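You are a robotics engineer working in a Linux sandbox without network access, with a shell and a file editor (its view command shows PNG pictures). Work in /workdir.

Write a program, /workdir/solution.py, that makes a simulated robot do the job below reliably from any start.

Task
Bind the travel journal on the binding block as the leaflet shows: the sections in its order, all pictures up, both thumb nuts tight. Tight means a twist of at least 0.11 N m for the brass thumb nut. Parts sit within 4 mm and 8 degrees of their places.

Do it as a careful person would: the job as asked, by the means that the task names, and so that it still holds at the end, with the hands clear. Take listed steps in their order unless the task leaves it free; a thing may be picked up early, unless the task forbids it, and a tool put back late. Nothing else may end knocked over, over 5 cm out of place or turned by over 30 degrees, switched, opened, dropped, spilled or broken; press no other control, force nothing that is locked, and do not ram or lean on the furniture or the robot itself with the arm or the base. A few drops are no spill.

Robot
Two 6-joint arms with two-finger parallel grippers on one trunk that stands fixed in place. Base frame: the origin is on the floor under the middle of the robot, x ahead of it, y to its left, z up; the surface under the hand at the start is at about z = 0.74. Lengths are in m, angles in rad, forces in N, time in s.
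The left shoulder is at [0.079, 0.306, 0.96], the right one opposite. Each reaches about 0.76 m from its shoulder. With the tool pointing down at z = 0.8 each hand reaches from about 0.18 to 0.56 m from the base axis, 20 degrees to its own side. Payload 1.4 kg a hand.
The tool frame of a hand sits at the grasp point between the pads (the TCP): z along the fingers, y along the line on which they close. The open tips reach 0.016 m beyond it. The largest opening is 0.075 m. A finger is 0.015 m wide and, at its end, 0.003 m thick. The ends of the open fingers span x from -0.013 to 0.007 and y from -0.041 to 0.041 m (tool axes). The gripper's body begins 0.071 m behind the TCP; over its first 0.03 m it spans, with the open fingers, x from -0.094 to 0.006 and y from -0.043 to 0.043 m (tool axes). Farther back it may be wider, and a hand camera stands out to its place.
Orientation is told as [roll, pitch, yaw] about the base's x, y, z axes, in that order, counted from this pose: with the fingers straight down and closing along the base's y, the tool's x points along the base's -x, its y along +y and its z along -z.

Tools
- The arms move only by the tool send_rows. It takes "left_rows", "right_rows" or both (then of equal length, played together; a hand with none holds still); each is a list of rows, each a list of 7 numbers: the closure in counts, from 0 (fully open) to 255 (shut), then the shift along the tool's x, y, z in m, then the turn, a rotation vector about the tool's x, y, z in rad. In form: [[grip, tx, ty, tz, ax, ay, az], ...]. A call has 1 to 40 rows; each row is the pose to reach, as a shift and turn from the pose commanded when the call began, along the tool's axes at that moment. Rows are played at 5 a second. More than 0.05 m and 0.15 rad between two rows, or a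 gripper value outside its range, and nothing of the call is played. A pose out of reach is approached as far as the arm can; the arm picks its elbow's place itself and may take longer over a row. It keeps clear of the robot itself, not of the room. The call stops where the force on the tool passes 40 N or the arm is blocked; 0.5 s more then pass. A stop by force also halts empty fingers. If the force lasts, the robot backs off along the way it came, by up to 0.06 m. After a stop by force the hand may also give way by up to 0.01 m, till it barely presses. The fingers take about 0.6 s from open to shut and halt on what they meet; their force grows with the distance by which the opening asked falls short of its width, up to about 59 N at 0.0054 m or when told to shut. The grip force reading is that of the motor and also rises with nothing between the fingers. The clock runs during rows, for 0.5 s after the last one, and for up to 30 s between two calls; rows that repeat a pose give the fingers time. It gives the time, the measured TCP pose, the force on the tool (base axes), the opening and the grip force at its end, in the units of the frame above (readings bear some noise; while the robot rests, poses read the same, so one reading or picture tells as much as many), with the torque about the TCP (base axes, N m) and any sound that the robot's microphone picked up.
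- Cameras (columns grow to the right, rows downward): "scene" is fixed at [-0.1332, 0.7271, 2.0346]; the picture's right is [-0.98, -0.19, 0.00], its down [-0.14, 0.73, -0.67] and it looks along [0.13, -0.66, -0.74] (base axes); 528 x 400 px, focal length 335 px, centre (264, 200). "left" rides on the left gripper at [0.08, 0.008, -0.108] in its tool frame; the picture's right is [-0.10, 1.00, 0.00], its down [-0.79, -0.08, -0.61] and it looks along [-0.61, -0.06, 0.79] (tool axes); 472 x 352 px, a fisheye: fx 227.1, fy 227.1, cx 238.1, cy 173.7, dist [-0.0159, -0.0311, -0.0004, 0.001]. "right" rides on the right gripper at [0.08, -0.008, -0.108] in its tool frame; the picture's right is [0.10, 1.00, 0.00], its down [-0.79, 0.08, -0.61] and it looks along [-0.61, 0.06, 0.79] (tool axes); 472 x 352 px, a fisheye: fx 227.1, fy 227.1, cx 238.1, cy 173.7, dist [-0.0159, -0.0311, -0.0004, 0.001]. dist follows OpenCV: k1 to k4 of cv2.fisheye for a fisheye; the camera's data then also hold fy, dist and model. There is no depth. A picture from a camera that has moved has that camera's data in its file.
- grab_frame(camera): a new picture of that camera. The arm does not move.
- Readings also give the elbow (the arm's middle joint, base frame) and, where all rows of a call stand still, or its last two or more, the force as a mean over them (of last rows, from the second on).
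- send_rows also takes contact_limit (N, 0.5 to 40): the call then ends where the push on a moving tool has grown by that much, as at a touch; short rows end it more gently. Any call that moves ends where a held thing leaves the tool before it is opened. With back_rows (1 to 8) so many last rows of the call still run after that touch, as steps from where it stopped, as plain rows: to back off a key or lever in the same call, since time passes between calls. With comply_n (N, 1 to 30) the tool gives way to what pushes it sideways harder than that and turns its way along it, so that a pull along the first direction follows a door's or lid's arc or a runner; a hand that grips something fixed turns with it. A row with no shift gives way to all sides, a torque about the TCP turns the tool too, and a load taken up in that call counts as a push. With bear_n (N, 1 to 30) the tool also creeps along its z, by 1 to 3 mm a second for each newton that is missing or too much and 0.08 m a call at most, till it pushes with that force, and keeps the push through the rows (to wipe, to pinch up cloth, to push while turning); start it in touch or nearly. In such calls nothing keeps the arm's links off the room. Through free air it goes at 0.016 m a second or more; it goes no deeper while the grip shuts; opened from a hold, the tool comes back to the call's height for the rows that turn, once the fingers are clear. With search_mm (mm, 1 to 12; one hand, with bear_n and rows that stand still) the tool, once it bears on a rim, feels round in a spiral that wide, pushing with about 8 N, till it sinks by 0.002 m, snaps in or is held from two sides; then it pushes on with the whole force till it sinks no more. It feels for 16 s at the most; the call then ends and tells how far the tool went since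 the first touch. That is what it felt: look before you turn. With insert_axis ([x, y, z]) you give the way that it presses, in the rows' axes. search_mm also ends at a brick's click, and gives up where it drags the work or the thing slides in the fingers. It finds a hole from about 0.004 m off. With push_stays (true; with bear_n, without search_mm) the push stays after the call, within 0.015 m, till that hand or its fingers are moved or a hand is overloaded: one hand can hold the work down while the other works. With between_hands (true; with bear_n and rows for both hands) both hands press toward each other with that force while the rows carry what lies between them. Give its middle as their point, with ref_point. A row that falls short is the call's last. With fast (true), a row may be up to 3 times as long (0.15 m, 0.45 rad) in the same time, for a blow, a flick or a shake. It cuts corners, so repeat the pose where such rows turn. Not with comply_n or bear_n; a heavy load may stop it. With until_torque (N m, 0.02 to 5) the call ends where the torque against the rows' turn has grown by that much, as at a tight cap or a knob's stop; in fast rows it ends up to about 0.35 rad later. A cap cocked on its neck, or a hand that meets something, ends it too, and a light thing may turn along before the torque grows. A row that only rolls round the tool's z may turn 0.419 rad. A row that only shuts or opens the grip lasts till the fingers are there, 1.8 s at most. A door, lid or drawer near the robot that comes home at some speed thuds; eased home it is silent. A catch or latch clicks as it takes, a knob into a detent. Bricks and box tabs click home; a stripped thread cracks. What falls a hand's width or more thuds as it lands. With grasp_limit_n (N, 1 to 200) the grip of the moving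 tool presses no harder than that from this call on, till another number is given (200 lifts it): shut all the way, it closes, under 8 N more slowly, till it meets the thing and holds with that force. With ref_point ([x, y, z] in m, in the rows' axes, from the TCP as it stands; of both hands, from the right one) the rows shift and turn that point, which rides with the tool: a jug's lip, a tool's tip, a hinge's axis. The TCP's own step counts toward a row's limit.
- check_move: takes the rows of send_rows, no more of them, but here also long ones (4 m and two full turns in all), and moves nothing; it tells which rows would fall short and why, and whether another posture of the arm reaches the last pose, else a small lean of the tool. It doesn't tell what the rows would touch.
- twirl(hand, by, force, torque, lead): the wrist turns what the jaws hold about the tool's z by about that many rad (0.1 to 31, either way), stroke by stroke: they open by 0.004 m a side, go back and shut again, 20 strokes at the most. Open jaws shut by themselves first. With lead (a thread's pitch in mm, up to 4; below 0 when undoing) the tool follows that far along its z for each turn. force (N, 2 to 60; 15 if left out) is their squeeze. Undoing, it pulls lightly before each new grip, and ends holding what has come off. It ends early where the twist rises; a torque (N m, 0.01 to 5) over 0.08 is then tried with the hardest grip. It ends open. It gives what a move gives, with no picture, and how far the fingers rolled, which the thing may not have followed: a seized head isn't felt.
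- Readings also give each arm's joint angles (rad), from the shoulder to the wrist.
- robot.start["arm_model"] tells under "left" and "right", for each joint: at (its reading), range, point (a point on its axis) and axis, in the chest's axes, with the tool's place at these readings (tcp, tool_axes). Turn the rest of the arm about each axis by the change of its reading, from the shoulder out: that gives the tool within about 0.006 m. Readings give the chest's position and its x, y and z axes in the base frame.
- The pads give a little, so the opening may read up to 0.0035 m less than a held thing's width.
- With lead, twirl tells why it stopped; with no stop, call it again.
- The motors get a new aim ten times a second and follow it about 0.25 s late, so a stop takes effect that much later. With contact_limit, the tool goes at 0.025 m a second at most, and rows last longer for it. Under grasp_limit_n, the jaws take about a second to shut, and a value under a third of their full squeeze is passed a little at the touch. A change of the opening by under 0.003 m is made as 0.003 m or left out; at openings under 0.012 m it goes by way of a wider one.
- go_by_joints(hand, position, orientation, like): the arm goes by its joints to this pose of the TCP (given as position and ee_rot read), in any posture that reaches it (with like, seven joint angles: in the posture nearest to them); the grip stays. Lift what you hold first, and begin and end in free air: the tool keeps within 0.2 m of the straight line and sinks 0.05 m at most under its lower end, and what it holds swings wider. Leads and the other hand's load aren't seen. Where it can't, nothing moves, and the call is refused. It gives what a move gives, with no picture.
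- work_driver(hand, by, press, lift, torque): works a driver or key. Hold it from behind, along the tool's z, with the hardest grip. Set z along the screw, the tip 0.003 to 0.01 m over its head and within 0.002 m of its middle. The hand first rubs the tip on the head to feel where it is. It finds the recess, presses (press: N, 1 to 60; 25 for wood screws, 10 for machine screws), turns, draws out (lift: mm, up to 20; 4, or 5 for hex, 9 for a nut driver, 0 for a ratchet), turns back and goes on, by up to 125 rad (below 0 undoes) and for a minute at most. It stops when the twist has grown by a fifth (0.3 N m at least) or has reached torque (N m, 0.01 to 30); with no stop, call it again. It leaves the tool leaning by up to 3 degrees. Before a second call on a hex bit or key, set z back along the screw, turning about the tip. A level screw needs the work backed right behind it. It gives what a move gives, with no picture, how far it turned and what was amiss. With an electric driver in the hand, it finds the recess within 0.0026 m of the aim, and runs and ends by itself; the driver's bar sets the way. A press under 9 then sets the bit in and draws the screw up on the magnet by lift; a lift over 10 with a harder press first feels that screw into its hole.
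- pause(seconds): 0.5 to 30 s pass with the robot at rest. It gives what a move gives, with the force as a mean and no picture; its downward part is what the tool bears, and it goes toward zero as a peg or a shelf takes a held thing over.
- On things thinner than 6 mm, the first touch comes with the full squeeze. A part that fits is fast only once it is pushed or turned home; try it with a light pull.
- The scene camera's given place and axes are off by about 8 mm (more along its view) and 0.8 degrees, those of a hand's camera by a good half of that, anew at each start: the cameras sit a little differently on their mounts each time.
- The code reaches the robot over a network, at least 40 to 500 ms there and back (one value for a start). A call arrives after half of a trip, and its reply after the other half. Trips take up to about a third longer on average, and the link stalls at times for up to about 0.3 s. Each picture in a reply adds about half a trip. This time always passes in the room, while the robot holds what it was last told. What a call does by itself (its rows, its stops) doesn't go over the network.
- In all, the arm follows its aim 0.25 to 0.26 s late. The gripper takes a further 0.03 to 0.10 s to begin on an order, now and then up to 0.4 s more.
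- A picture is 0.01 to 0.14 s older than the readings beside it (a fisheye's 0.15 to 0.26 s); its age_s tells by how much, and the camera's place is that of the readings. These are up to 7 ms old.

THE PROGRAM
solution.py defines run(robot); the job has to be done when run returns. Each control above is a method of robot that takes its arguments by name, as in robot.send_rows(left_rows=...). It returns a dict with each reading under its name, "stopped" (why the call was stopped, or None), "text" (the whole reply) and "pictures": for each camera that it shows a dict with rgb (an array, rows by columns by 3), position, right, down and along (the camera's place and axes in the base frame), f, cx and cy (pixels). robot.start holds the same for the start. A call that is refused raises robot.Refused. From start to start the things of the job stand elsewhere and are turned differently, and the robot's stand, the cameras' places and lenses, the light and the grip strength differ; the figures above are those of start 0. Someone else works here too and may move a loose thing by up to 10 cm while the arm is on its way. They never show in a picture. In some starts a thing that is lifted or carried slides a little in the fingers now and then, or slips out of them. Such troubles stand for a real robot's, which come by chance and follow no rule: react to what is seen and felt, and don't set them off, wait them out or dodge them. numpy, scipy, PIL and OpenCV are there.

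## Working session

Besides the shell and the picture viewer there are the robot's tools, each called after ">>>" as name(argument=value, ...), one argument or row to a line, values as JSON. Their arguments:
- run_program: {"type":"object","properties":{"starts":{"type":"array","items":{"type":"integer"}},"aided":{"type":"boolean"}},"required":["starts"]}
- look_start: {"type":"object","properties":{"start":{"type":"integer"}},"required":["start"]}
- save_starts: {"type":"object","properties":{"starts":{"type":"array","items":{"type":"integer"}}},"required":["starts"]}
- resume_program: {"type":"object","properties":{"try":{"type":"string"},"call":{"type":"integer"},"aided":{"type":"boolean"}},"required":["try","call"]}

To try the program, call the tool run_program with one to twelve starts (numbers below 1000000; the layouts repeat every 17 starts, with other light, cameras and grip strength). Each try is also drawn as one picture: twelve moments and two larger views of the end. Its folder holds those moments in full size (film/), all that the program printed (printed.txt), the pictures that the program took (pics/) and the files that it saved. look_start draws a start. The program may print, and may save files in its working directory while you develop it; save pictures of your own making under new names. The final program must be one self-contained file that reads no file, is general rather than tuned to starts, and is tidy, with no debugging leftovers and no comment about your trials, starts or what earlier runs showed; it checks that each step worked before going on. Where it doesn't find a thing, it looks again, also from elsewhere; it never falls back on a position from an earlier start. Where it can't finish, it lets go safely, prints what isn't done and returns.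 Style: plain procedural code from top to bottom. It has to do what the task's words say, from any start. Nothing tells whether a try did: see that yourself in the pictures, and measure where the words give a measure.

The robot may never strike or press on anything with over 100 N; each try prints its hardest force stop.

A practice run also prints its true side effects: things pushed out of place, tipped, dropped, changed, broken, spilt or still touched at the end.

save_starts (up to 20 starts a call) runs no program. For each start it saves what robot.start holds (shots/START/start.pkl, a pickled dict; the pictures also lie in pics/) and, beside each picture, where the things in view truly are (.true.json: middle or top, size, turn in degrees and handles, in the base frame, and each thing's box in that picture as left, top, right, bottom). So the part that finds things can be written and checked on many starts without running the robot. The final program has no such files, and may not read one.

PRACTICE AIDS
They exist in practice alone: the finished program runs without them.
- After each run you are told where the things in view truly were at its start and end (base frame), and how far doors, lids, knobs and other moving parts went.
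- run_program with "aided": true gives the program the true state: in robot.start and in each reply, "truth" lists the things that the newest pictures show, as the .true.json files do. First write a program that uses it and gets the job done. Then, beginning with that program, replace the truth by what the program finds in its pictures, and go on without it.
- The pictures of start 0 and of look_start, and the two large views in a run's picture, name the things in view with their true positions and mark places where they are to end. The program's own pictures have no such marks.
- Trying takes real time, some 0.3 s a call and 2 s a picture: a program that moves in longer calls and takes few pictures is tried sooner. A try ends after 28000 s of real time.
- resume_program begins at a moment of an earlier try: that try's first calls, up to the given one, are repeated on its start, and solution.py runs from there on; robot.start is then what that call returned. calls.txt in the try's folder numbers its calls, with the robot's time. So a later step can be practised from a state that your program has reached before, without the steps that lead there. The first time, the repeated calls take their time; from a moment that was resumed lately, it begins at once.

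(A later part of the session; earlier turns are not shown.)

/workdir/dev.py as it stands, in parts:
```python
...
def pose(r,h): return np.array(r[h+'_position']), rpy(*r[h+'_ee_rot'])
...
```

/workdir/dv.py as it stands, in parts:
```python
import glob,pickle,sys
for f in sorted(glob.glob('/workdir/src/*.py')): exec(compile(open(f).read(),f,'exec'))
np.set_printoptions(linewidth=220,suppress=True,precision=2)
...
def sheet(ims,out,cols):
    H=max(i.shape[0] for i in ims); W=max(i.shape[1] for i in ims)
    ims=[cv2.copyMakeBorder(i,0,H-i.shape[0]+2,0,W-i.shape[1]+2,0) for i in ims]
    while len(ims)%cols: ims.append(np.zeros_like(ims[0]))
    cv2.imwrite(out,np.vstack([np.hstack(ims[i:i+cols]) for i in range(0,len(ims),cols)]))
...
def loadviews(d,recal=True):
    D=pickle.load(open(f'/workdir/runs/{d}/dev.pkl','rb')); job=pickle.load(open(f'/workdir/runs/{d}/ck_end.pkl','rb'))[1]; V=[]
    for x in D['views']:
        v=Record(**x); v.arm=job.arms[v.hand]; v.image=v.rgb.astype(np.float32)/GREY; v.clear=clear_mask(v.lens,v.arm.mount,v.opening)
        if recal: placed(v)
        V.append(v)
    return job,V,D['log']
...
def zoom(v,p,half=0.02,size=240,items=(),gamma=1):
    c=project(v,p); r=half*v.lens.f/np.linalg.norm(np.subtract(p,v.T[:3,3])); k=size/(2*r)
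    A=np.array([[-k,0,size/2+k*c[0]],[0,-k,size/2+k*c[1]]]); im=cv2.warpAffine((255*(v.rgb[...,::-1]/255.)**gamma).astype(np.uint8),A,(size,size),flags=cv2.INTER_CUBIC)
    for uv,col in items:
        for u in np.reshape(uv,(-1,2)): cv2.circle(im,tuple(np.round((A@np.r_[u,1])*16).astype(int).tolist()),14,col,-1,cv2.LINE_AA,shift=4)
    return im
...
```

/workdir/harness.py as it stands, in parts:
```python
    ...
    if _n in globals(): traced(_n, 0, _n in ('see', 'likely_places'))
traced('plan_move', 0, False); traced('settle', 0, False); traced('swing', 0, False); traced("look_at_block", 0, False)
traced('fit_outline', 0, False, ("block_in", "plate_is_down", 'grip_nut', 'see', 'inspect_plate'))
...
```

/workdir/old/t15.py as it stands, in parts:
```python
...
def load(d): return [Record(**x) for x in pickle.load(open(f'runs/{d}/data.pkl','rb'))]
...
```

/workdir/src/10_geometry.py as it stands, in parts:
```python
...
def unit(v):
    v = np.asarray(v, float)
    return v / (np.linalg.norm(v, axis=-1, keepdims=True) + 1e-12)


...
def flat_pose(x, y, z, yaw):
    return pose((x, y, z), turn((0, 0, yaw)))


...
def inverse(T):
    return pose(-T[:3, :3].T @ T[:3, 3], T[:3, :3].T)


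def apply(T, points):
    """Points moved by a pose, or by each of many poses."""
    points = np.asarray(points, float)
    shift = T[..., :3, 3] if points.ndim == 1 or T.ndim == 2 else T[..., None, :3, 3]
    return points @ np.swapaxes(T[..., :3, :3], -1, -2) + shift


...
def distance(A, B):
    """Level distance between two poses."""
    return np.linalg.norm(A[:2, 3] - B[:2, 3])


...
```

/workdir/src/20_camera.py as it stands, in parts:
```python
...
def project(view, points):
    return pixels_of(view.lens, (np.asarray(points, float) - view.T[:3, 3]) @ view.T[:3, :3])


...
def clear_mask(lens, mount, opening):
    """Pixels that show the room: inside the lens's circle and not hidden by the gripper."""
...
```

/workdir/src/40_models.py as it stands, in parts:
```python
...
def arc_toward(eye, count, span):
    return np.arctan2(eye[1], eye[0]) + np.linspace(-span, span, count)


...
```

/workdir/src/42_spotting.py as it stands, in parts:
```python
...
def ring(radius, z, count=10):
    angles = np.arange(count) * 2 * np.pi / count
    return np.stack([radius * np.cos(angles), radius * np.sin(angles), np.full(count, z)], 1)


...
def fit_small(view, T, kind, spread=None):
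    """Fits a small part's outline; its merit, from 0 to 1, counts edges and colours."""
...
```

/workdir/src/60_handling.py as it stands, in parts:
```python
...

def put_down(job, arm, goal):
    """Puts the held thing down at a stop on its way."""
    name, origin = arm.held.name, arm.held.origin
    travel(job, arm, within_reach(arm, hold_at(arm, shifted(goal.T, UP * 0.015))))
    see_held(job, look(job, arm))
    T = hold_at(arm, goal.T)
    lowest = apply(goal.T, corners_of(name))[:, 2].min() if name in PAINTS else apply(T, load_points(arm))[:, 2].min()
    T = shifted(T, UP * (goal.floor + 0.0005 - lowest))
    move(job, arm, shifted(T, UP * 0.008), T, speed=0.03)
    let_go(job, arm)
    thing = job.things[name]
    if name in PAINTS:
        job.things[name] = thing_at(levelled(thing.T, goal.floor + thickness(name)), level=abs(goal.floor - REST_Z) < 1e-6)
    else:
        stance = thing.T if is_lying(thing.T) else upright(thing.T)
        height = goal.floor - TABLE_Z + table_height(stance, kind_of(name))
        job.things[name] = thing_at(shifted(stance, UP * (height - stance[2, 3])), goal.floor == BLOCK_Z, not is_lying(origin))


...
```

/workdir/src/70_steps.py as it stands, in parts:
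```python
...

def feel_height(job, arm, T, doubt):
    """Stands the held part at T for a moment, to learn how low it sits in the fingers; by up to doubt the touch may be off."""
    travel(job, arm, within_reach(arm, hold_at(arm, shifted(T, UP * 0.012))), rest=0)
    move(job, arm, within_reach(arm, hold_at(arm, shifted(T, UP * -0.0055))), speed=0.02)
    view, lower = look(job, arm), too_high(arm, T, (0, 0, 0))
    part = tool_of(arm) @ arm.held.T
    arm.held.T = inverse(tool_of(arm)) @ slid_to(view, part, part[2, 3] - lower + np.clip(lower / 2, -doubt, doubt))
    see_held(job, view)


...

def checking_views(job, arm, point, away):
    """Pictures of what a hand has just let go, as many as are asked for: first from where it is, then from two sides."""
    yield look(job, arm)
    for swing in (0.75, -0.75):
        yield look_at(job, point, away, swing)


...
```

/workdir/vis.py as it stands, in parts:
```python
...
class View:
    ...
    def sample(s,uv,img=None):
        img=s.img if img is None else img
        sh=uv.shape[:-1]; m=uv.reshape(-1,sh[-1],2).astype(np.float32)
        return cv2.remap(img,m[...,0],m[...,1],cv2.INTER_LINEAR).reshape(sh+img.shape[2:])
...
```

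View /workdir/v/a.png

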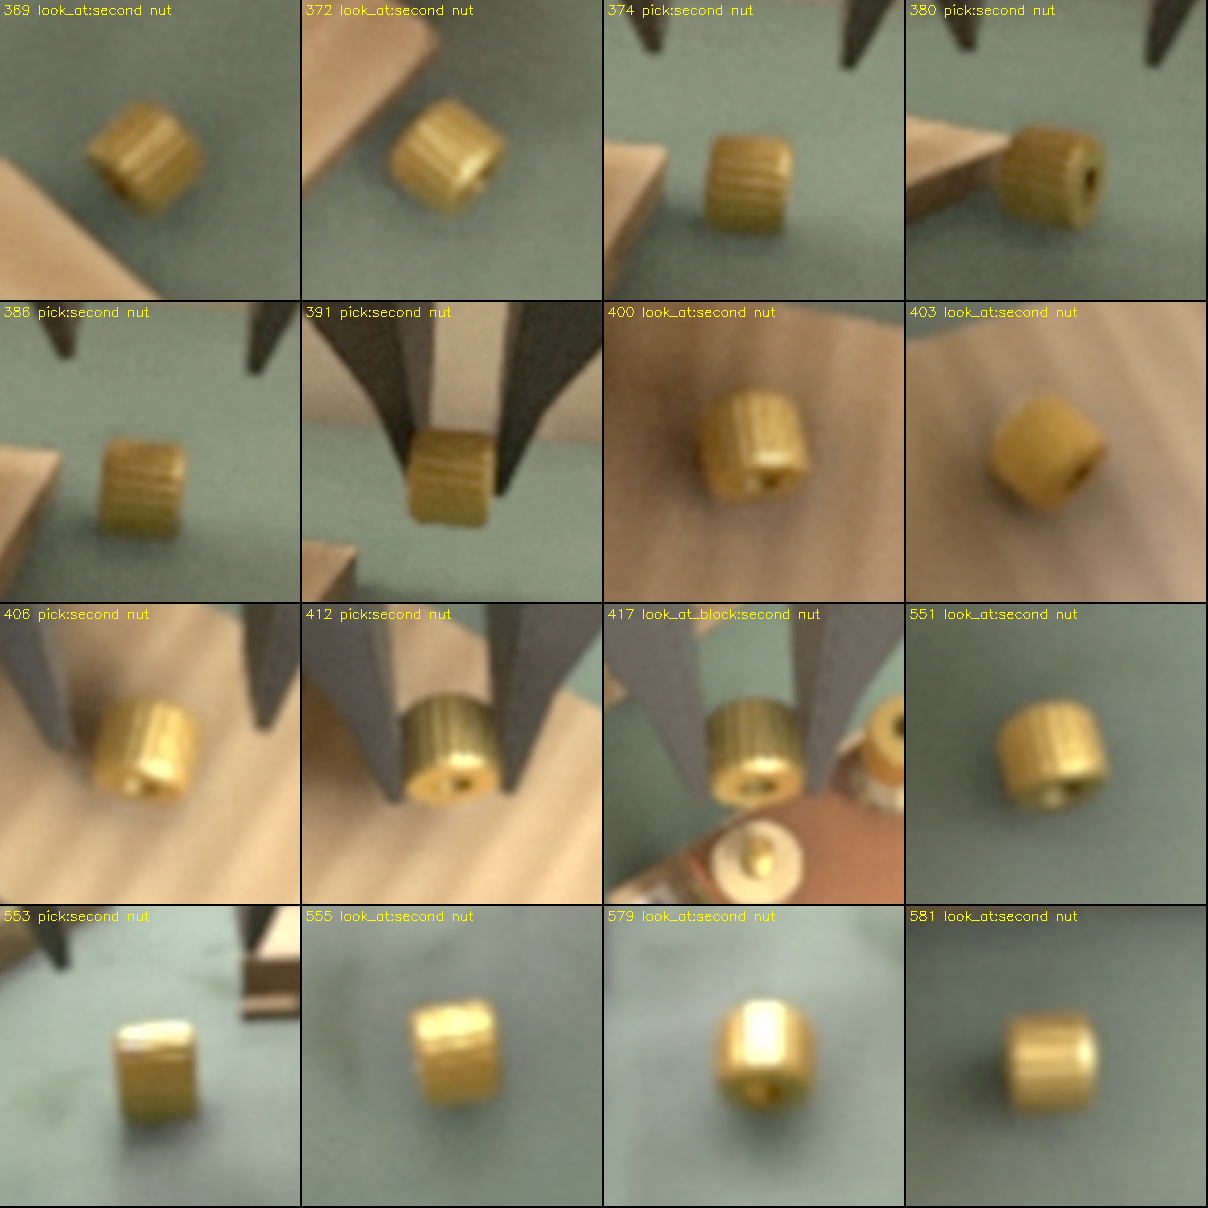

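```bash
cd /workdir; grep -n "^def " src/10_geometry.py src/20_camera.py src/45_travel.py src/50_survey.py | cut -d: -f3- | tr '\n' ';' | cut -c1-3000; echo; python - <<'E'
import re,glob
src=''.join(open(f).read() for f in sorted(glob.glob('/workdir/src/*.py')))
def show(n):
    m=re.search(r'^def %s\(.*?(?=^\S|\Z)'%n+'',src[0:],re.S|re.M)
    i=src.index('def %s('%n); j=re.search(r'\n\n\n',src[i:]).start(); print(src[i:i+j]+'\n')
for n in 'yaw_of fit_outline find_edges like_brass like_shiny worth look_at past_things small_places'.split():
    try: show(n)
    except Exception as e: print(n,e)
E
```

```text
def unit(v):;def wrap(angle):;def turn(w):;def turn_of(R):;def pose(p=(0, 0, 0), R=None):;def flat_pose(x, y, z, yaw):;def yaw_of(T):;def inverse(T):;def apply(T, points):;def shifted(T, d):;def nudged(T, d):;def difference(A, B):;def between(A, B, share):;def distance(A, B):;def about(axis, angles):;def chain(hand, q):;def forward(hand, q):;def jacobian(hand, q):;def joints_for(hand, T):;def read_joints(reply, hand):;def make_lens(picture):;def balanced(image, gains):;def distortion(lens, angle):;def pixels_of(lens, points):;def rays_of(lens, pixels):;def project(view, points):;def on_plane(view, pixels, z):;def sample(image, pixels):;def clear_mask(lens, mount, opening):;def without(view, corners):;def line_edge(a, b, outward, like, spacing=0.004, sigma=0.35):;def arc_edge(centre, radius, angles, sense, like, sigma=0.35):;def find_edges(view, T, edges, reach):;def edge_errors(view, T, found):;def fit_outline(view, T, outline, spread, reaches=(6, 4, 2.5, 2)):;def worth(fit):;def fit_flat(view, T, outline, spread, reaches=(8, 5, 3, 2, 2)):;def like_paint(colour, dimmest=0.6, brightest=1.55, spread=0.09, sheens=(0,)):;def highest(level):;def like_any(values):;def like_darker(values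):;def like_brighter(values):;def brassiness(values):;def like_brass(values):;def like_shiny(values):;def finger_edges(opening):;def find_mount(view, nominal, opening):;def patch(u0, u1, v0, v1, step=0.008):;def border(u0, u1, v0, v1, step=0.012):;def from_above(view, z, cell, area=WORK_AREA, farthest=0.5):;def match_pattern(plan, marks, yaws, count=2, stride=2):;def along_lines(corners, step):;def hand_points(opening):;def load_points(arm):;def within_reach(arm, T):;def raised(arm, T):;def travel(job, arm, goal, rest=2):;def hand_pose(x, y, z, yaw=0.0, pitch=0.0, roll=0.0):;def park(job, arm):;def hand_turn(yaw, tilt, roll=0.0):;def bearing(arm, point):;def rest_boxes(name):;def obstacles(job, ignore=(), rests=True):;def clearance(boxes, points):;def hand_fits(boxes, T, gap, spare=0.0):;def note_bare_table(job, view):;def is_bare(job, points):;def look_at(job, point, away, swing=0.0):;def learn_mount(job, arm):;def survey_poses(hand):;def thing_at(T, level=False, sure=True):;def top_height(name):;def levelled(T, z):;def same_place(A, B):;def evidence(sightings):;def sightings_at(views, name, T):;def calibrate_roughly(job, views):;def place_flat_things(job, views):;def balance_colours(arm, views):;def survey_views(job, offset=(0, 0, 0)):;def past_load(view):;def past_things(job, view, names):;def small_places(job, views, kind, hidden):;def read_order(job, views):;def survey(job):;def new_job(robot):;

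def yaw_of(T):
    return np.arctan2(T[1, 0], T[0, 0])

def fit_outline(view, T, outline, spread, reaches=(6, 4, 2.5, 2)):
    """Moves a pose till the outline lies on the picture's edges.

    outline(eye) gives the edges for a camera at eye in the thing's frame; spread holds how far
    the pose may be off (six standard deviations, or their covariance).
    """
    spread = np.asarray(spread, float)
    prior = np.zeros((7, 7))
    prior[:6, :6] = np.diag(spread ** -2.0) if spread.ndim == 1 else np.linalg.inv(spread)
    prior[6, 6] = 0.1 ** -2
    guess, swell = T, 0.0
    for reach in reaches:
        found = find_edges(view, T, outline(apply(inverse(T), view.T[:3, 3])), reach)
        if len(found.local) < 6:
            return Record(T=guess, support=0.0, seen=found.visible / found.total, count=0, info=np.zeros((6, 6)))
        for scale in (reach, 0.5 * reach, max(0.25 * reach, 0.6)):
            errors, slopes = edge_errors(view, T, found)
            errors, slopes = errors - swell, np.c_[slopes, np.ones(len(errors))]
            weights = 1 / ((1 + (errors / scale) ** 2) ** 2 * (found.sigma ** 2 + (0.2 * scale) ** 2))
            info = slopes.T @ (slopes * weights[:, None])
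            step = np.linalg.solve(info + prior, slopes.T @ (weights * errors) - prior @ np.r_[difference(T, guess), swell])
            T, swell = nudged(T, step[:6]), swell + step[6]
    good = np.abs(edge_errors(view, T, found)[0] - swell) < 0.9
    info = info[:6, :6] - np.outer(info[:6, 6], info[6, :6]) / (info[6, 6] + prior[6, 6])
    return Record(T=T, support=good.sum() / max(found.visible, 1), seen=found.visible / found.total,
                  count=int(good.sum()), info=info, found=found, good=good)

def find_edges(view, T, edges, reach):
    """Searches across each modelled edge point for the picture's edge."""
    sizes = [len(e.points) for e in edges]
    local = np.vstack([e.points for e in edges])
    points = apply(T, local)
    at = project(view, points)
    along = unit(project(view, points + 1e-4 * np.vstack([e.tangents for e in edges]) @ T[:3, :3].T) - at)
    out = project(view, points + 1e-4 * np.vstack([e.outward for e in edges]) @ T[:3, :3].T) - at
    normal = along[:, ::-1] * (-1, 1)
    normal = normal * np.where((normal * out).sum(1) < 0, -1, 1)[:, None]
    steps = np.arange(-np.ceil(reach) - 2.5, np.ceil(reach) + 2.6, 0.5)
    grid = at[:, None] + steps[None, :, None] * normal[:, None]
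    profile = sum(sample(view.image, grid + k * along[:, None]) for k in (-0.8, 0, 0.8)) / 3
    strength = np.linalg.norm(profile[:, 4:] - profile[:, :-4], axis=2)[:, 2:-2]
    likeness = np.vstack([e.like(p) for e, p in zip(edges, np.split(profile, np.cumsum(sizes)[:-1]))])
    clear = sample(view.clear, grid) > 0.99
    offsets = steps[5:-5]
    before, peak, after = strength[:, :-2], strength[:, 1:-1], strength[:, 2:]
    inner, outer = likeness[:, 1:-9], likeness[:, 9:-1]
    score = np.sqrt(peak) * inner * (1.15 - np.minimum(outer / (inner + 1e-3), 1))
    score *= (peak >= before) & (peak > after) & (peak > 0.07) & clear[:, 3:-7] & clear[:, 7:-3]
    score *= (inner > 0.15) * np.exp(-0.5 * (offsets / (0.8 * reach)) ** 2)
    rows, best = np.arange(len(at)), score.argmax(1)
    a, b, c = before[rows, best], peak[rows, best], after[rows, best]
    shift = offsets[best] + 0.25 * (a - c) / np.minimum(a - 2 * b + c, -1e-6)
    middle = len(steps) // 2
    visible = clear[:, middle - 3:middle + 4].all(1)
    found = visible & (score[rows, best] > 0)
    sigma = np.repeat([e.sigma for e in edges], sizes) * np.hypot(1, 0.2 / np.maximum(b, 1e-3))
    return Record(local=local[found], pixels=(at + shift[:, None] * normal)[found], normal=normal[found],
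                  sigma=sigma[found], visible=int(visible.sum()), total=len(at),
                  edge=np.repeat(np.arange(len(edges)), sizes)[found])

def like_brass(values):
    return highest(brassiness(values))

def like_shiny(values):
    """Rates brass that may be burnt out by the light."""
    return highest(brassiness(values) + 2.5 * np.maximum(values[..., 1] - 1.8, 0))

def worth(fit):
    return fit.count * fit.support ** 2

def look_at(job, point, away, swing=0.0):
    """A picture with the point in front of a camera, at least this far beyond the fingers."""
    options = []
    angle, far = min((bearing(arm, point) for arm in job.arms.values()), key=lambda way: way[1])
    point = point - max(far - 0.7, 0) * np.array([np.cos(angle), np.sin(angle), 0])
    for arm in job.arms.values():
        views = [(pose(point - R @ (0.006, 0, gap), R), 1.2 * abs(tilt) + 0.8 * abs(yaw - swing) + 12 * (gap - away))
                 for yaw in np.linspace(-1.5, 1.5, 9) for tilt in (-0.2, 0, 0.2, 0.4, 0.6)
                 for R in [hand_turn(bearing(arm, point)[0] + yaw, tilt)] for gap in away + np.arange(0, 0.3, 0.025)]
        poses = np.array([T for T, _ in views])
        joints, rooms = room_at(arm, poses)
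        rays = apply(poses, arm.mount[None, :3, 3])[:, 0] - point
        hidden = point[0] + rays[:, 0] * (BEAM_TOP - point[2]) / rays[:, 2] < BEAM_FRONT + 0.02
        costs = bearing(arm, point)[1] + 50 * np.maximum(0.08 - rooms, 0) + 5 * hidden + 3 * np.maximum(-SIDE[arm.hand] * joints[:, 0] - 0.7, 0)
        options += [(cost + more, arm, T) for (T, cost), more, room in zip(views, costs, rooms) if room > -0.04]
    boxes = obstacles(job)
    for _, arm, T in sorted(options, key=lambda option: option[0]):
        if apply(T, hand_points(FULL_OPENING))[:, 2].min() > TABLE_Z + 0.035 and hand_fits(boxes, T, FULL_OPENING, 0.015):
            arm.gap = FULL_OPENING
            travel(job, arm, T)
            view = look(job, arm)
            note_bare_table(job, view)
            return view
    raise RuntimeError("there is no room to look")

def past_things(job, view, names):
    """The view without what these things hide; of a bar in its pocket only that shows which stands out of the stack."""
    for name in names:
        thing = job.things[name]
        covered = BLOCK_Z + stack_height(job) if name == "bar" and thing.on_block is not None else 0
        for box in boxes_of(name):
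            corners = apply(thing.T, box_corners(*box))
            if corners[:, 2].max() > covered:
                view = without(view, np.maximum(corners, (-9, -9, covered)))
    return view

def small_places(job, views, kind, hidden):
    """Where the views show parts of this kind, apart from the hidden things."""
    views = [past_things(job, view, hidden) for view in views]
    return agreed_places([(view, fit) for view in views for fit in spot_small(view, kind)], kind)
```

```bash
cd /workdir && df -h . | tail -1; ls runs | awk -F_ '{print $1}' | uniq -c | tail -14 | tr '\n' ' '; cat > mk72.py <<'E'
# nut and bar views with truth -> nb.pkl
from dv import *
out=[]
for d in sorted(glob.glob('runs/03[2-9]_start*')):
    try: D=pickle.load(open(d+'/dev.pkl','rb'))
    except Exception: continue
    for x in D['views']:
        if not x.get('truth'): continue
        f,tag=x['tag'].split(':')
        if 'nut' in tag and f in('look_at','pick','put_down','feel_height'): kind='nut'
        elif tag=='' and x['n']>30 and f in('look_at','pick','put_down','checking_views','feel_height','look_at_block') and 'back' in x['things'] and distance(x['things']['back'],x['things']['block'])>0.05: kind='bar'
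        else: continue
        ts=[t for t in x['truth'] if (' '+kind) in t['name'] and np.linalg.norm(np.subtract(t['centre'],x['T'][:3,3]))<0.3]
        if not ts: continue
        if kind=='nut':
            ref=x['things'].get(tag); 
            if x['held'] is not None: ref=x['T']@inverse(x['mount'])@x['held'][1]
            if ref is None: continue
            t=min(ts,key=lambda t:np.linalg.norm(t['centre']-ref[:3,3]))
            if np.linalg.norm(t['centre']-ref[:3,3])>0.12 or (x['held'] is None and t['centre'][2]>0.8): continue
        else: t=ts[0]
        y={k:x[k] for k in('n','hand','T','opening','mount','lens','held','things')}
        y.update(run=d[5:],f=f,kind=kind,name=tag or 'bar',t=t,png=cv2.imencode('.png',x['rgb'])[1])
        out.append(y)
pickle.dump(out,open('nb.pkl','wb'))
import collections
print(collections.Counter((y['kind'],y['f'],y['held'] is not None,15<abs(y['t'].get('tilt',0))<165) for y in out))
E
time python mk72.py; ls -la nb.pkl
```

```text
/dev/vda        252G  8.4G   73G  11% /
      1 028       4 029       1 030       4 031       8 032       8 033       8 034      10 035       1 036       1 037      12 038      12 039       1 040       1 x51 Counter({('bar', 'look_at', False, False): 156, ('nut', 'look_at', False, False): 138, ('bar', 'look_at', False, True): 121, ('nut', 'pick', False, False): 110, ('nut', 'pick', True, False): 102, ('bar', 'pick', False, False): 99, ('bar', 'pick', True, False): 98, ('bar', 'look_at_block', True, False): 95, ('nut', 'feel_height', True, False): 60, ('bar', 'put_down', True, False): 46, ('nut', 'put_down', True, False): 42, ('bar', 'feel_height', True, False): 40, ('bar', 'checking_views', False, False): 39, ('nut', 'look_at', False, True): 31, ('bar', 'pick', False, True): 22, ('nut', 'pick',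 False, True): 18, ('bar', 'pick', True, True): 12, ('nut', 'pick', True, True): 12, ('nut', 'put_down', True, True): 9, ('nut', 'feel_height', True, True): 6, ('bar', 'put_down', True, True): 5, ('bar', 'look_at_block', True, True): 4, ('bar', 'checking_views', False, True): 1})
-rw-r--r-- 1 agent agent 321606495 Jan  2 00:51 nb.pkl
real	0m11.338s
user	0m8.660s
sys	0m2.383s
```

```bash
cd /workdir && cat > nb.py <<'E'
from dv import *
DATA=pickle.load(open('nb.pkl','rb'))
def view_of(y):
    v=Record(**{k:y[k] for k in('n','hand','T','opening','mount','lens')}); v.rgb=cv2.imdecode(y['png'],1)
    v.image=v.rgb.astype(np.float32)/GREY; v.clear=clear_mask(v.lens,v.mount,v.opening); return v
def lies(y): return 15<abs(y['t'].get('tilt',0))<165
E
cat > t72.py <<'E'
from nb import *
L=[y for y in DATA if y['kind']=='nut' and lies(y) and y['f']=='look_at']
ims=[]
for y in L[:30]:
    v=view_of(y); c=np.array(y['t']['centre']); a=np.radians(y['t']['yaw'])
    s=np.linspace(0.012,0.018,4)[:,None]
    im=zoom(v,c,0.022,230,[(project(v,c+s*(np.cos(a),np.sin(a),0)),(0,0,255)),(project(v,c+s*(-np.sin(a),np.cos(a),0)),(0,255,0))],0.7)
    cv2.putText(im,f"{y['run'][1:3]}_{y['run'][9:]} {y['n']} y{y['t']['yaw']:.0f} t{y['t']['tilt']}",(3,14),0,0.45,(0,255,255),1); ims.append(im)
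sheet(ims,'v/a.png',6)
E
python t72.py
```

```text
(no output)
```

View /workdir/v/a.png

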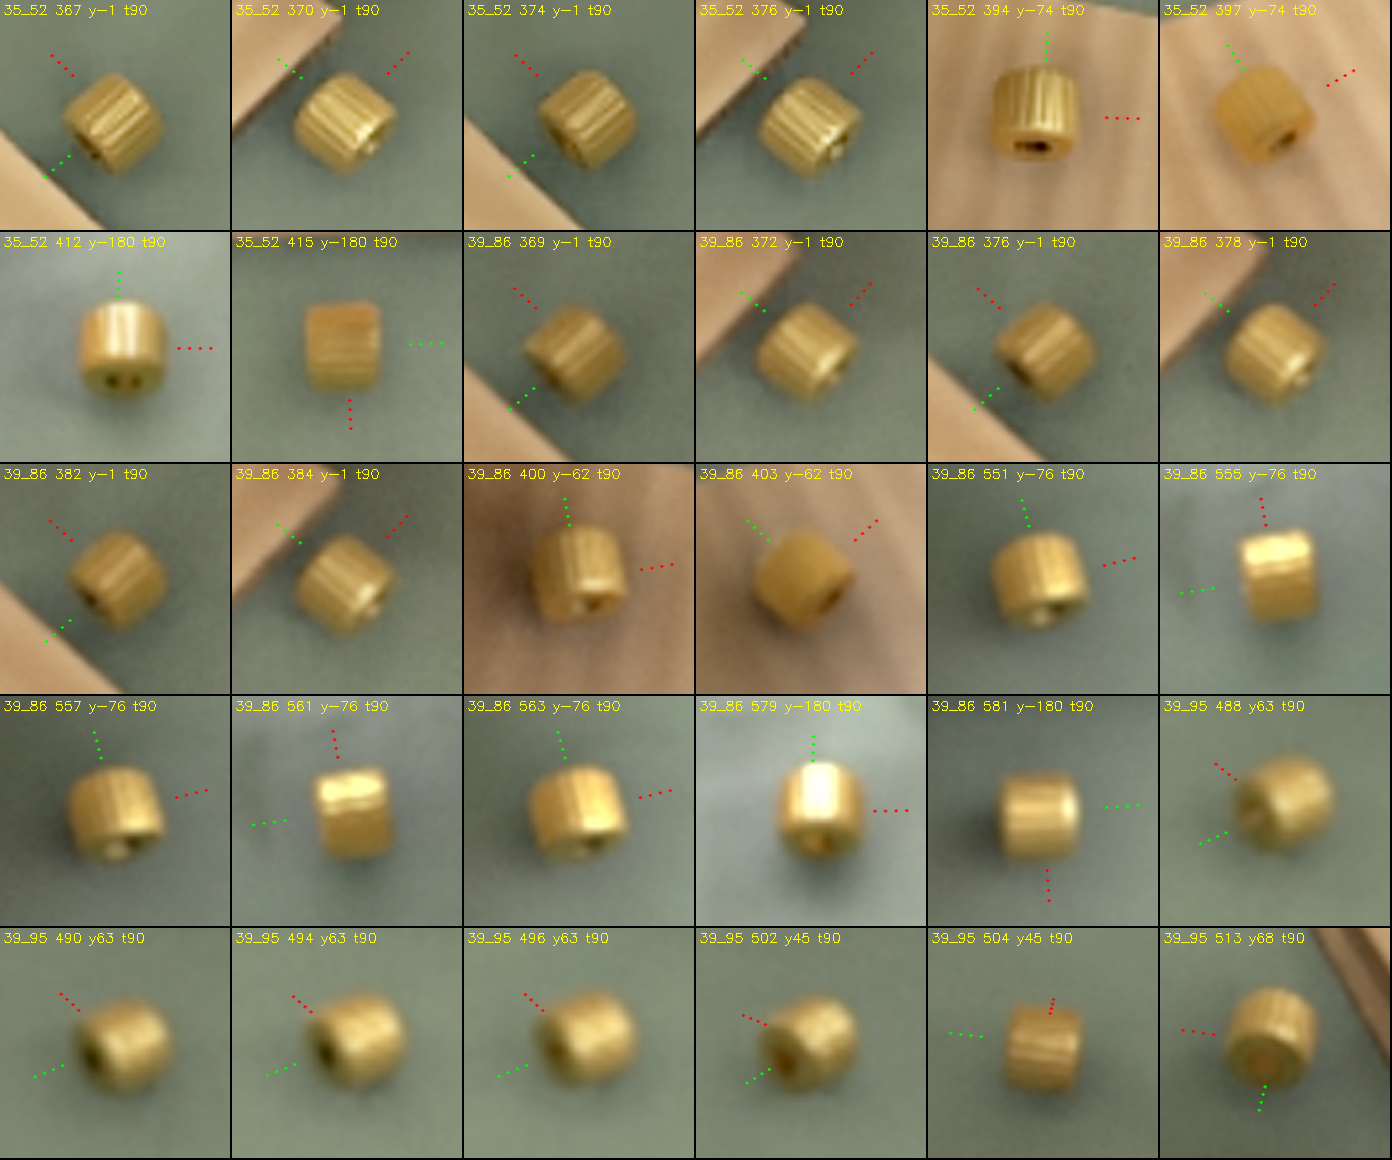

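```bash
cd /workdir && cat > t73.py <<'E'
from nb import *
print([y['t'] for y in DATA if y['kind']=='nut'][0])
def grain(view,T):
    eye=apply(inverse(T),view.T[:3,3]); a=arc_toward(eye,13,1.0)
    pts=np.stack(np.broadcast_arrays(NUT_RADIUS*np.cos(a)[:,None],NUT_RADIUS*np.sin(a)[:,None],np.linspace(-0.004,0.004,7)),-1)
    px=project(view,apply(T,pts)); g=np.log(sample(view.image,px).sum(-1)+0.1)
    along=unit(px[:,-1]-px[:,0])[:,None]; across=along[...,::-1]*(1,-1)
    def slope(d): return np.abs(np.log(sample(view.image,px+0.7*d).sum(-1)+0.1)-np.log(sample(view.image,px-0.7*d).sum(-1)+0.1)).mean()
    A,B=slope(across),slope(along)
    end=np.copysign(NUT_HEIGHT/2,eye[2])
    bore,rim=(np.log(sample(view.image,project(view,apply(T,ring(r,end)))).sum(-1)+0.1) for r in (0.0013,0.005))
    return (A-B)/(A+B), np.median(rim)-np.mean(bore), abs(unit(eye)[2])
L=[y for y in DATA if y['kind']=='nut' and y['f']=='look_at']
for y in [y for y in L if lies(y)]+[y for y in L if not lies(y)][::7]:
    v=view_of(y); c=np.array(y['t']['centre']); a=np.radians(y['t']['yaw'])+np.pi/2
    H=[flat_pose(*c,a)@LYING_RING,flat_pose(*c,a+np.pi/2)@LYING_RING,pose(c)]
    if not lies(y):
        b=np.arctan2(*(v.T[:2,3]-c[:2])[::-1]); H=[pose(c),flat_pose(*c,b)@LYING_RING,flat_pose(*c,b+np.pi/2)@LYING_RING]
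    s=f"{y['run'][1:3]}_{y['run'][9:]:3} {y['n']} {'L' if lies(y) else 'U'}"
    for T in H:
        f=fit_small(v,T,'nut',np.array([.003,.003,.002,.03,.03,.06])); f=fit_small(v,f.T,'nut',np.array([.002,.002,.002,.03,.03,.06])); g=grain(v,f.T)
        s+=f" | s{f.support:.2f} g{g[0]:5.2f} b{g[1]:5.2f} e{g[2]:.1f}"
    print(s)
E
python t73.py
```

```text
{'name': 'brass thumb nut', 'centre': [0.429, -0.415, 0.746], 'size': [0.016, 0.015, 0.013], 'yaw': -68.0, 'tilt': 0, 'foot_top_z': [0.74, 0.753]}
35_52  367 L | s0.61 g 0.67 b 0.41 e0.2 | s0.89 g 0.06 b 0.01 e0.3 | s0.55 g 0.04 b-0.22 e0.9
35_52  370 L | s0.71 g 0.53 b-0.25 e0.2 | s0.93 g 0.06 b 0.01 e0.3 | s0.63 g-0.06 b-0.07 e0.9
35_52  374 L | s0.79 g 0.60 b 0.15 e0.2 | s0.82 g 0.04 b-0.03 e0.3 | s0.45 g 0.06 b-0.33 e0.9
35_52  376 L | s0.82 g 0.55 b-0.24 e0.2 | s0.93 g 0.03 b-0.00 e0.3 | s0.58 g 0.02 b-0.08 e0.9
35_52  394 L | s0.68 g 0.61 b 1.27 e0.4 | s0.61 g-0.02 b-0.09 e0.0 | s0.58 g-0.25 b 0.05 e0.9
35_52  397 L | s0.82 g 0.11 b 0.58 e0.4 | s0.89 g 0.11 b 0.01 e0.3 | s0.63 g-0.04 b-0.00 e0.9
35_52  412 L | s0.76 g 0.55 b 0.35 e0.5 | s0.54 g 0.08 b 0.01 e0.1 | s0.74 g-0.09 b-0.36 e0.8
35_52  415 L | s0.46 g 0.51 b-0.10 e0.0 | s0.68 g-0.05 b-0.03 e0.6 | s0.66 g-0.43 b 0.03 e0.8
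39_86  369 L | s0.86 g 0.58 b 0.31 e0.2 | s1.00 g 0.07 b-0.01 e0.3 | s0.45 g 0.04 b-0.27 e0.9
39_86  372 L | s0.68 g 0.47 b-0.15 e0.2 | s0.96 g 0.11 b 0.05 e0.3 | s0.53 g-0.07 b-0.11 e0.9
39_86  376 L | s0.54 g 0.59 b 0.53 e0.3 | s0.89 g 0.04 b 0.01 e0.3 | s0.45 g 0.06 b-0.35 e0.9
39_86  378 L | s0.71 g 0.54 b-0.10 e0.2 | s0.79 g 0.03 b 0.02 e0.3 | s0.50 g-0.20 b-0.11 e0.9
39_86  382 L | s0.61 g 0.59 b 0.53 e0.3 | s0.68 g 0.17 b 0.04 e0.3 | s0.42 g 0.08 b-0.25 e0.9
39_86  384 L | s0.79 g 0.50 b-0.26 e0.2 | s0.89 g-0.03 b-0.01 e0.3 | s0.53 g-0.07 b-0.18 e0.9
39_86  400 L | s0.68 g 0.49 b-0.02 e0.4 | s0.71 g-0.19 b-0.01 e0.1 | s0.63 g-0.01 b-0.06 e0.9
39_86  403 L | s0.75 g 0.43 b 0.39 e0.3 | s0.93 g 0.03 b-0.05 e0.3 | s0.47 g 0.03 b-0.09 e0.9
39_86  551 L | s0.75 g 0.54 b 0.16 e0.4 | s0.79 g 0.02 b-0.04 e0.2 | s0.71 g-0.13 b-0.05 e0.9
39_86  555 L | s0.71 g 0.65 b 0.02 e0.0 | s0.61 g-0.24 b 0.00 e0.4 | s0.53 g-0.23 b-0.12 e0.9
39_86  557 L | s0.71 g 0.42 b-0.05 e0.4 | s0.75 g 0.02 b-0.01 e0.1 | s0.63 g-0.10 b-0.07 e0.9
39_86  561 L | s0.68 g 0.53 b 0.02 e0.0 | s0.50 g-0.22 b-0.00 e0.4 | s0.66 g-0.28 b-0.07 e0.9
39_86  563 L | s0.79 g 0.48 b 0.12 e0.4 | s0.54 g 0.12 b-0.03 e0.1 | s0.58 g-0.24 b-0.10 e0.9
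39_86  579 L | s0.45 g 0.58 b 0.08 e0.5 | s0.54 g 0.13 b 0.01 e0.1 | s0.53 g-0.07 b-0.26 e0.8
39_86  581 L | s0.96 g 0.58 b-0.01 e0.0 | s0.36 g-0.10 b 0.02 e0.4 | s0.55 g-0.12 b-0.09 e0.9
39_95  488 L | s0.50 g 0.60 b-0.03 e0.6 | s0.37 g 0.07 b 0.01 e0.5 | s0.58 g-0.15 b-0.05 e0.6
39_95  490 L | s0.71 g 0.61 b 0.68 e0.4 | s0.50 g 0.15 b-0.00 e0.6 | s0.63 g-0.07 b-0.12 e0.7
39_95  494 L | s0.64 g 0.61 b 0.74 e0.4 | s0.47 g 0.13 b-0.03 e0.6 | s0.63 g-0.05 b-0.16 e0.6
39_95  496 L | s0.71 g 0.55 b 0.39 e0.4 | s0.45 g 0.06 b-0.08 e0.6 | s0.47 g-0.16 b-0.12 e0.7
39_95  502 L | s0.71 g 0.37 b 0.51 e0.6 | s0.53 g 0.04 b-0.04 e0.5 | s0.61 g-0.06 b-0.13 e0.5
39_95  504 L | s0.79 g 0.63 b-0.10 e0.0 | s0.50 g-0.04 b-0.06 e0.8 | s0.47 g-0.39 b-0.06 e0.6
39_95  513 L | s0.66 g 0.32 b-0.06 e0.7 | s0.75 g 0.32 b 0.04 e0.2 | s0.74 g-0.11 b-0.02 e0.7
39_95  515 L | s0.79 g 0.69 b-0.14 e0.1 | s0.45 g-0.21 b-0.12 e0.7 | s0.32 g-0.27 b-0.13 e0.7
35_52  343 U | s0.92 g-0.08 b 2.00 e0.9 | s0.75 g 0.00 b 0.18 e0.4 | s0.61 g 0.09 b-0.06 e0.1
35_53  519 U | s0.87 g-0.09 b 0.68 e0.5 | s0.63 g-0.20 b 0.04 e0.8 | s0.79 g 0.16 b 0.03 e0.2
35_54  442 U | s0.87 g 0.11 b 1.89 e0.7 | s0.66 g-0.23 b 0.05 e0.7 | s0.54 g 0.33 b 0.01 e0.0
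35_57  358 U | s0.95 g-0.24 b 2.01 e0.9 | s0.86 g-0.07 b 0.11 e0.4 | s0.46 g 0.08 b-0.02 e0.0
35_61  487 U | s0.92 g-0.16 b 1.64 e0.6 | s0.68 g-0.28 b 0.01 e0.8 | s0.46 g 0.41 b 0.06 e0.0
35_62  564 U | s0.95 g-0.22 b 1.28 e0.9 | s0.79 g-0.02 b 0.01 e0.4 | s0.50 g 0.19 b-0.27 e0.1
35_65  376 U | s0.84 g-0.18 b 1.84 e1.0 | s0.50 g-0.00 b-0.12 e0.3 | s0.43 g 0.07 b-0.26 e0.0
35_67  430 U | s0.92 g-0.20 b 1.49 e0.9 | s0.68 g 0.01 b 0.03 e0.4 | s0.46 g 0.18 b-0.40 e0.0
38_70  452 U | s0.89 g-0.13 b 0.81 e0.9 | s0.71 g 0.05 b 0.05 e0.4 | s0.46 g 0.02 b 0.05 e0.0
38_73  375 U | s0.92 g-0.27 b 0.73 e0.7 | s0.63 g-0.12 b-0.01 e0.8 | s0.29 g 0.26 b-0.04 e0.0
38_76  424 U | s0.92 g-0.18 b 1.96 e0.6 | s0.71 g-0.21 b 0.04 e0.8 | s0.32 g 0.35 b 0.02 e0.0
38_77  442 U | s0.97 g-0.28 b 1.14 e0.9 | s0.71 g 0.02 b-0.01 e0.4 | s0.50 g 0.13 b-0.27 e0.0
38_80  405 U | s0.95 g-0.13 b 1.32 e0.9 | s0.68 g 0.01 b 0.01 e0.4 | s0.43 g 0.17 b-0.27 e0.0
38_83  451 U | s0.97 g-0.02 b 1.81 e0.9 | s0.86 g 0.01 b 0.11 e0.5 | s0.32 g-0.06 b 0.07 e0.0
39_85  498 U | s0.95 g-0.22 b 2.09 e0.9 | s0.79 g-0.02 b 0.22 e0.5 | s0.46 g 0.06 b 0.11 e0.0
39_87  544 U | s0.87 g-0.25 b 1.08 e0.6 | s0.63 g-0.21 b 0.04 e0.8 | s0.46 g 0.35 b 0.03 e0.0
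39_90  391 U | s0.95 g 0.07 b 1.52 e0.9 | s0.82 g-0.02 b 0.11 e0.4 | s0.50 g 0.08 b-0.02 e0.0
39_93  443 U | s0.92 g-0.12 b 1.42 e0.6 | s0.71 g-0.23 b 0.03 e0.8 | s0.54 g 0.35 b 0.01 e0.0
39_95  560 U | s0.95 g-0.17 b 1.14 e0.6 | s0.63 g-0.22 b 0.03 e0.8 | s0.61 g 0.33 b 0.02 e0.1
39_97  454 U | s0.92 g-0.11 b 1.66 e0.9 | s0.79 g 0.03 b 0.06 e0.5 | s0.46 g-0.04 b-0.05 e0.0
```

```bash
cd /workdir && cat > t74.py <<'E'
from nb import *
import dv
L=[y for y in DATA if y['kind']=='nut' and y['held'] is None]
A=[(view_of(y),y) for y in L if lies(y) and y['t']['tilt']==90]; B=[(view_of(y),y) for y in L if not lies(y)][::7]
def run(S):
    out=[];d=[]
    for v,y in S:
        c=np.array(y['t']['centre']); a=np.radians(y['t']['yaw'])+np.pi/2
        T=flat_pose(*c,a)@LYING_RING if lies(y) else pose(c)
        f=fit_small(v,T,'nut',np.array([.003,.003,.002,.005,.005,.03])); f=fit_small(v,f.T,'nut',np.array([.002,.002,.002,.005,.005,.03])); out.append(f.support); d.append(f.T[2,3]-c[2])
    return f'{np.mean(out):.2f} {np.percentile(out,10):.2f} dz{np.mean(d)*1e3:.1f}'
for r in (0.0073,0.0076,0.0079):
    for h in (0.011,0.012,0.013):
        dv.NUT_RADIUS,dv.NUT_HEIGHT=r,h
        print(r,h,'lying',run(A),'upright',run(B))
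E
python t74.py
```

```text
0.0073 0.011 lying 0.70 0.54 dz1.5 upright 0.77 0.68 dz2.6
0.0073 0.012 lying 0.74 0.57 dz0.3 upright 0.88 0.80 dz2.6
0.0073 0.013 lying 0.67 0.50 dz-1.0 upright 0.90 0.84 dz1.9
0.0076 0.011 lying 0.78 0.58 dz1.1 upright 0.83 0.75 dz0.8
0.0076 0.012 lying 0.78 0.60 dz-0.3 upright 0.92 0.87 dz0.6
0.0076 0.013 lying 0.66 0.46 dz-1.1 upright 0.92 0.88 dz-0.3
0.0079 0.011 lying 0.78 0.61 dz0.2 upright 0.88 0.80 dz-1.1
0.0079 0.012 lying 0.80 0.52 dz-0.9 upright 0.93 0.89 dz-1.6
0.0079 0.013 lying 0.63 0.46 dz-1.0 upright 0.92 0.88 dz-2.5
```

```bash
cd /workdir && cat src/80_screwing.py src/90_run.py; grep -n "NUT_RADIUS\|RING_SIZE" src/*.py | cut -c1-150
```

```text
# ---------------------------------------------------------------- screwing the nuts down

THREAD_PITCH, NUT_GAP = 0.001, 0.026
LIGHT_GRIP, FIRM_GRIP = 15, 55
SEATED_TWIST, FIRM_TWIST, TIGHT_TWIST = 0.105, 0.17, 0.24  # as read, with the joints' friction in them


def round_nut(middle, yaw, tilt):
    """The tool pose with the fingertips on both sides of a nut."""
    return grasp(middle, yaw, tilt, 0, 2 * NUT_RADIUS, lowest=middle[2] - 0.0038).T


def plan_strokes(job, name):
    """The arm, tilt and range of yaws for the longest stroke round a nut."""
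    middle, options = job.things[name].T[:3, 3], []
    boxes = obstacles(job, [name] + WASHERS)
    for arm in job.arms.values():
        yaws = bearing(arm, middle)[0] + np.arange(-2.4, 2.41, 0.06)
        for tilt in np.radians((0, 7, 14, 21, 28, 35)):
            poses = np.array([round_nut(middle - 0.004 * UP, yaw, tilt) for yaw in yaws])
            joints, room = room_at(arm, poses, NUT_GAP)
            able = (room > 0.03) & (joints[:, 2] > JOINT_LOW[2] + 0.3) & (room_at(arm, shifted(poses, 0.028 * UP), NUT_GAP)[1] > -0.04)
            able &= [fits and hand_fits(boxes, T, NUT_GAP, 0.001) for fits, T in zip(able, poses)]
            ends = np.flatnonzero(np.diff(np.r_[0, able, 0])).reshape(-1, 2)
            options += [Record(arm=arm, tilt=tilt, low=yaws[a], high=yaws[b - 1]) for a, b in ends]
    plan = max(options, key=lambda option: option.high - option.low - 2 * option.tilt, default=None)
    if plan is None or plan.high - plan.low < 0.7:
        raise RuntimeError("no hand can turn the %s" % name)
    return plan


def swing(job, plan, middle, start, end, rest=1):
    """Turns the hand round the nut. Returns the twist against a clockwise turn that is felt at the end.

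    The wrist lags behind the arm's other joints, so the hand goes slowly where the wrist has much to do.
    """
    arm, yaws = plan.arm, np.linspace(start, end, 25)
    joints = joints_at(arm, np.array([round_nut(middle, yaw, plan.tilt) for yaw in yaws]))
    lagging = np.c_[joints[1:, :3], joints[:-1, 3:]]
    strays = np.linalg.norm((forward(arm.hand, joints[1:]) - forward(arm.hand, lagging))[:, :3, 3], axis=1)
    rows = np.r_[0, np.cumsum(np.maximum(strays / 0.007, abs(yaws[1] - yaws[0]) / 0.14))]
    path = [joints_at(arm, round_nut(middle, yaw, plan.tilt)) for yaw in np.interp(eased(rows[-1], 1) * rows[-1], rows, yaws)]
    follow(job, arm, path, rest)
    return arm.twist


def grip_nut(job, plan, name, middle, yaw, force):
    """Centres the open fingers on the nut by sight and shuts them. Returns the nut's middle."""
    arm = plan.arm
    fit = fit_outline(look(job, arm), pose(middle), nut_outline, (0.003, 0.003, 0.0003, 0.003, 0.003, 1), (6, 4, 2.5, 2))
    if fit.support > 0.5:
        middle = np.r_[fit.T[:2, 3], middle[2]]
    settle(job, arm, round_nut(middle, yaw, plan.tilt), PAD_POINT, (0.001, 0.001, 0.03, 0.1), 2)
    set_grip(job, arm, 0, force, 6)
    if not grips(arm, 2 * NUT_RADIUS):
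        raise RuntimeError("the fingers missed the %s" % name)
    return middle


def is_tight(twists):
    """Whether the twists that were felt, one a step, show a tight nut; a single reading may mislead."""
    return sum(twist > TIGHT_TWIST for twist in twists) >= 2 or sum(twist > FIRM_TWIST for twist in twists) >= 8


def tighten(job, name):
    """Runs a nut down with a light grip, which slips once it is seated, and tightens it with a firm one."""
    find_block(job)
    plan, thing = plan_strokes(job, name), job.things[name]
    arm, middle = plan.arm, thing.T[:3, 3].copy()
    seated_z = BLOCK_Z + stack_height(job) + WASHER_HEIGHT + NUT_HEIGHT / 2 - 0.0007
    arm.gap = NUT_GAP
    travel(job, arm, shifted(round_nut(middle, plan.high, plan.tilt), UP * 0.02))
    fit = fit_small(look(job, arm), thing.T, "nut", STANDING * (1, 1, 0.2, 1, 1, 1))
    if fit.support < 0.5:
        raise RuntimeError("the %s is not to be seen on its post" % name)
    middle[:2] = fit.T[:2, 3]
    move(job, arm, *(shifted(round_nut(middle, plan.high, plan.tilt), UP * z) for z in (0.014, 0)), speed=0.03)
    seated, turned, twists = False, 0.0, []
    while not is_tight(twists):
        if turned > 11 * 2 * np.pi:
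            raise RuntimeError("the %s does not get tight" % name)
        seated = seated or middle[2] <= seated_z + 0.0001
        middle = grip_nut(job, plan, name, middle, plan.high, FIRM_GRIP if seated else LIGHT_GRIP)
        yaw = plan.high
        if seated:
            while not is_tight(twists) and yaw > plan.low + 0.07:
                step = min(0.07 if yaw == plan.high or twists[-1] > SEATED_TWIST else 0.14, yaw - plan.low)
                twists.append(swing(job, plan, middle, yaw, yaw - step, rest=2))
                yaw -= step
        else:
            seated, yaw = swing(job, plan, middle, yaw, plan.low) > SEATED_TWIST, plan.low
        set_grip(job, arm, NUT_GAP, rows=3)
        turned += plan.high - yaw
        middle[2] = max(middle[2] - THREAD_PITCH * (plan.high - yaw) / (2 * np.pi), seated_z)
        note_on_block(job, name, pose(np.r_[thing.on_block[:2, 3], middle[2] - BLOCK_Z]))
        if not is_tight(twists):
            swing(job, plan, middle, yaw, plan.high)
    note_on_block(job, name, pose(np.r_[thing.on_block[:2, 3], seated_z - BLOCK_Z]))
    lift(job, arm, 0.025)


# ---------------------------------------------------------------- the job

def binding_steps(job):
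    """The leaflet's steps: what each brings about, its routine and the routine's arguments."""
    return ([("the post bar in its pocket", set_bar)]
            + [("the %s %s laid on" % (name, "section" if name in SECTION_PAINTS else "cover"), lay_plate, name)
               for name in ["back"] + job.order + ["front"]]
            + [("the %s on" % name, put_washer, name, hole) for name, hole in zip(WASHERS, HOLES)]
            + [("the %s on" % name, put_nut, name, hole) for name, hole in zip(NUTS, HOLES)]
            + [("the stack evened up", square_stack)]
            + [("the %s tight" % name, tighten, name) for name in 2 * NUTS]
            + [("the stack evened up again", square_stack)])


def clear_away(job):
    free_hands(job)
    for arm in job.arms.values():
        park(job, arm)


def run(robot):
    job = new_job(robot)
    steps = [("the whole binding",)]
    try:
        persist(job, survey)
        steps = binding_steps(job)
        while steps:
            persist(job, *steps[0][1:])
            steps.pop(0)
        print("The journal is bound.")
    except RuntimeError as error:
        print("Stopped, as %s. Not done: %s." % (error, "; ".join(step[0] for step in steps)))
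    try:
        persist(job, clear_away)
    except RuntimeError as error:
        print("The hands are not clear, as %s." % error)
src/40_models.py:105:NUT_RADIUS, NUT_HEIGHT = 0.0073, 0.013
src/40_models.py:107:RING_SIZE = {"nut": (NUT_RADIUS, NUT_HEIGHT / 2), "washer": (WASHER_RADIUS, WASHER_HEIGHT / 2)}
src/40_models.py:155:    edges = rod_edges(np.zeros(3), NUT_RADIUS, -0.005, 0.005, eye, like_brass, 0.5)
src/40_models.py:156:    edges.append(arc_edge((0, 0, end), NUT_RADIUS, arc_toward(-eye, 13, 1.35), 1, like_brass))
src/40_models.py:157:    edges.append(arc_edge((0, 0, -end), NUT_RADIUS, arc_toward(eye, 9, 1.35), 1, like_brass, 0.7))
src/40_models.py:192:    half = np.array(RING_SIZE[kind_of(name)])[[0, 0, 1]]
src/42_spotting.py:84:    radius, half = RING_SIZE[kind]
src/42_spotting.py:101:        radius, half = RING_SIZE[kind]
src/42_spotting.py:143:    lying, standing = (LYING_BAR[2, 3], 0) if kind == "bar" else RING_SIZE[kind]
src/55_grasps.py:56:        holds = [((0, 0, 0), 2 * RING_SIZE[kind_of(name)][0], 0, rolls[:5])]
src/55_grasps.py:80:    return bar_grasps() if kind == "bar" else ring_grasps(NUT_RADIUS, -0.0045)
src/80_screwing.py:12:    return grasp(middle, yaw, tilt, 0, 2 * NUT_RADIUS, lowest=middle[2] - 0.0038).T
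src/80_screwing.py:57:    if not grips(arm, 2 * NUT_RADIUS):
```

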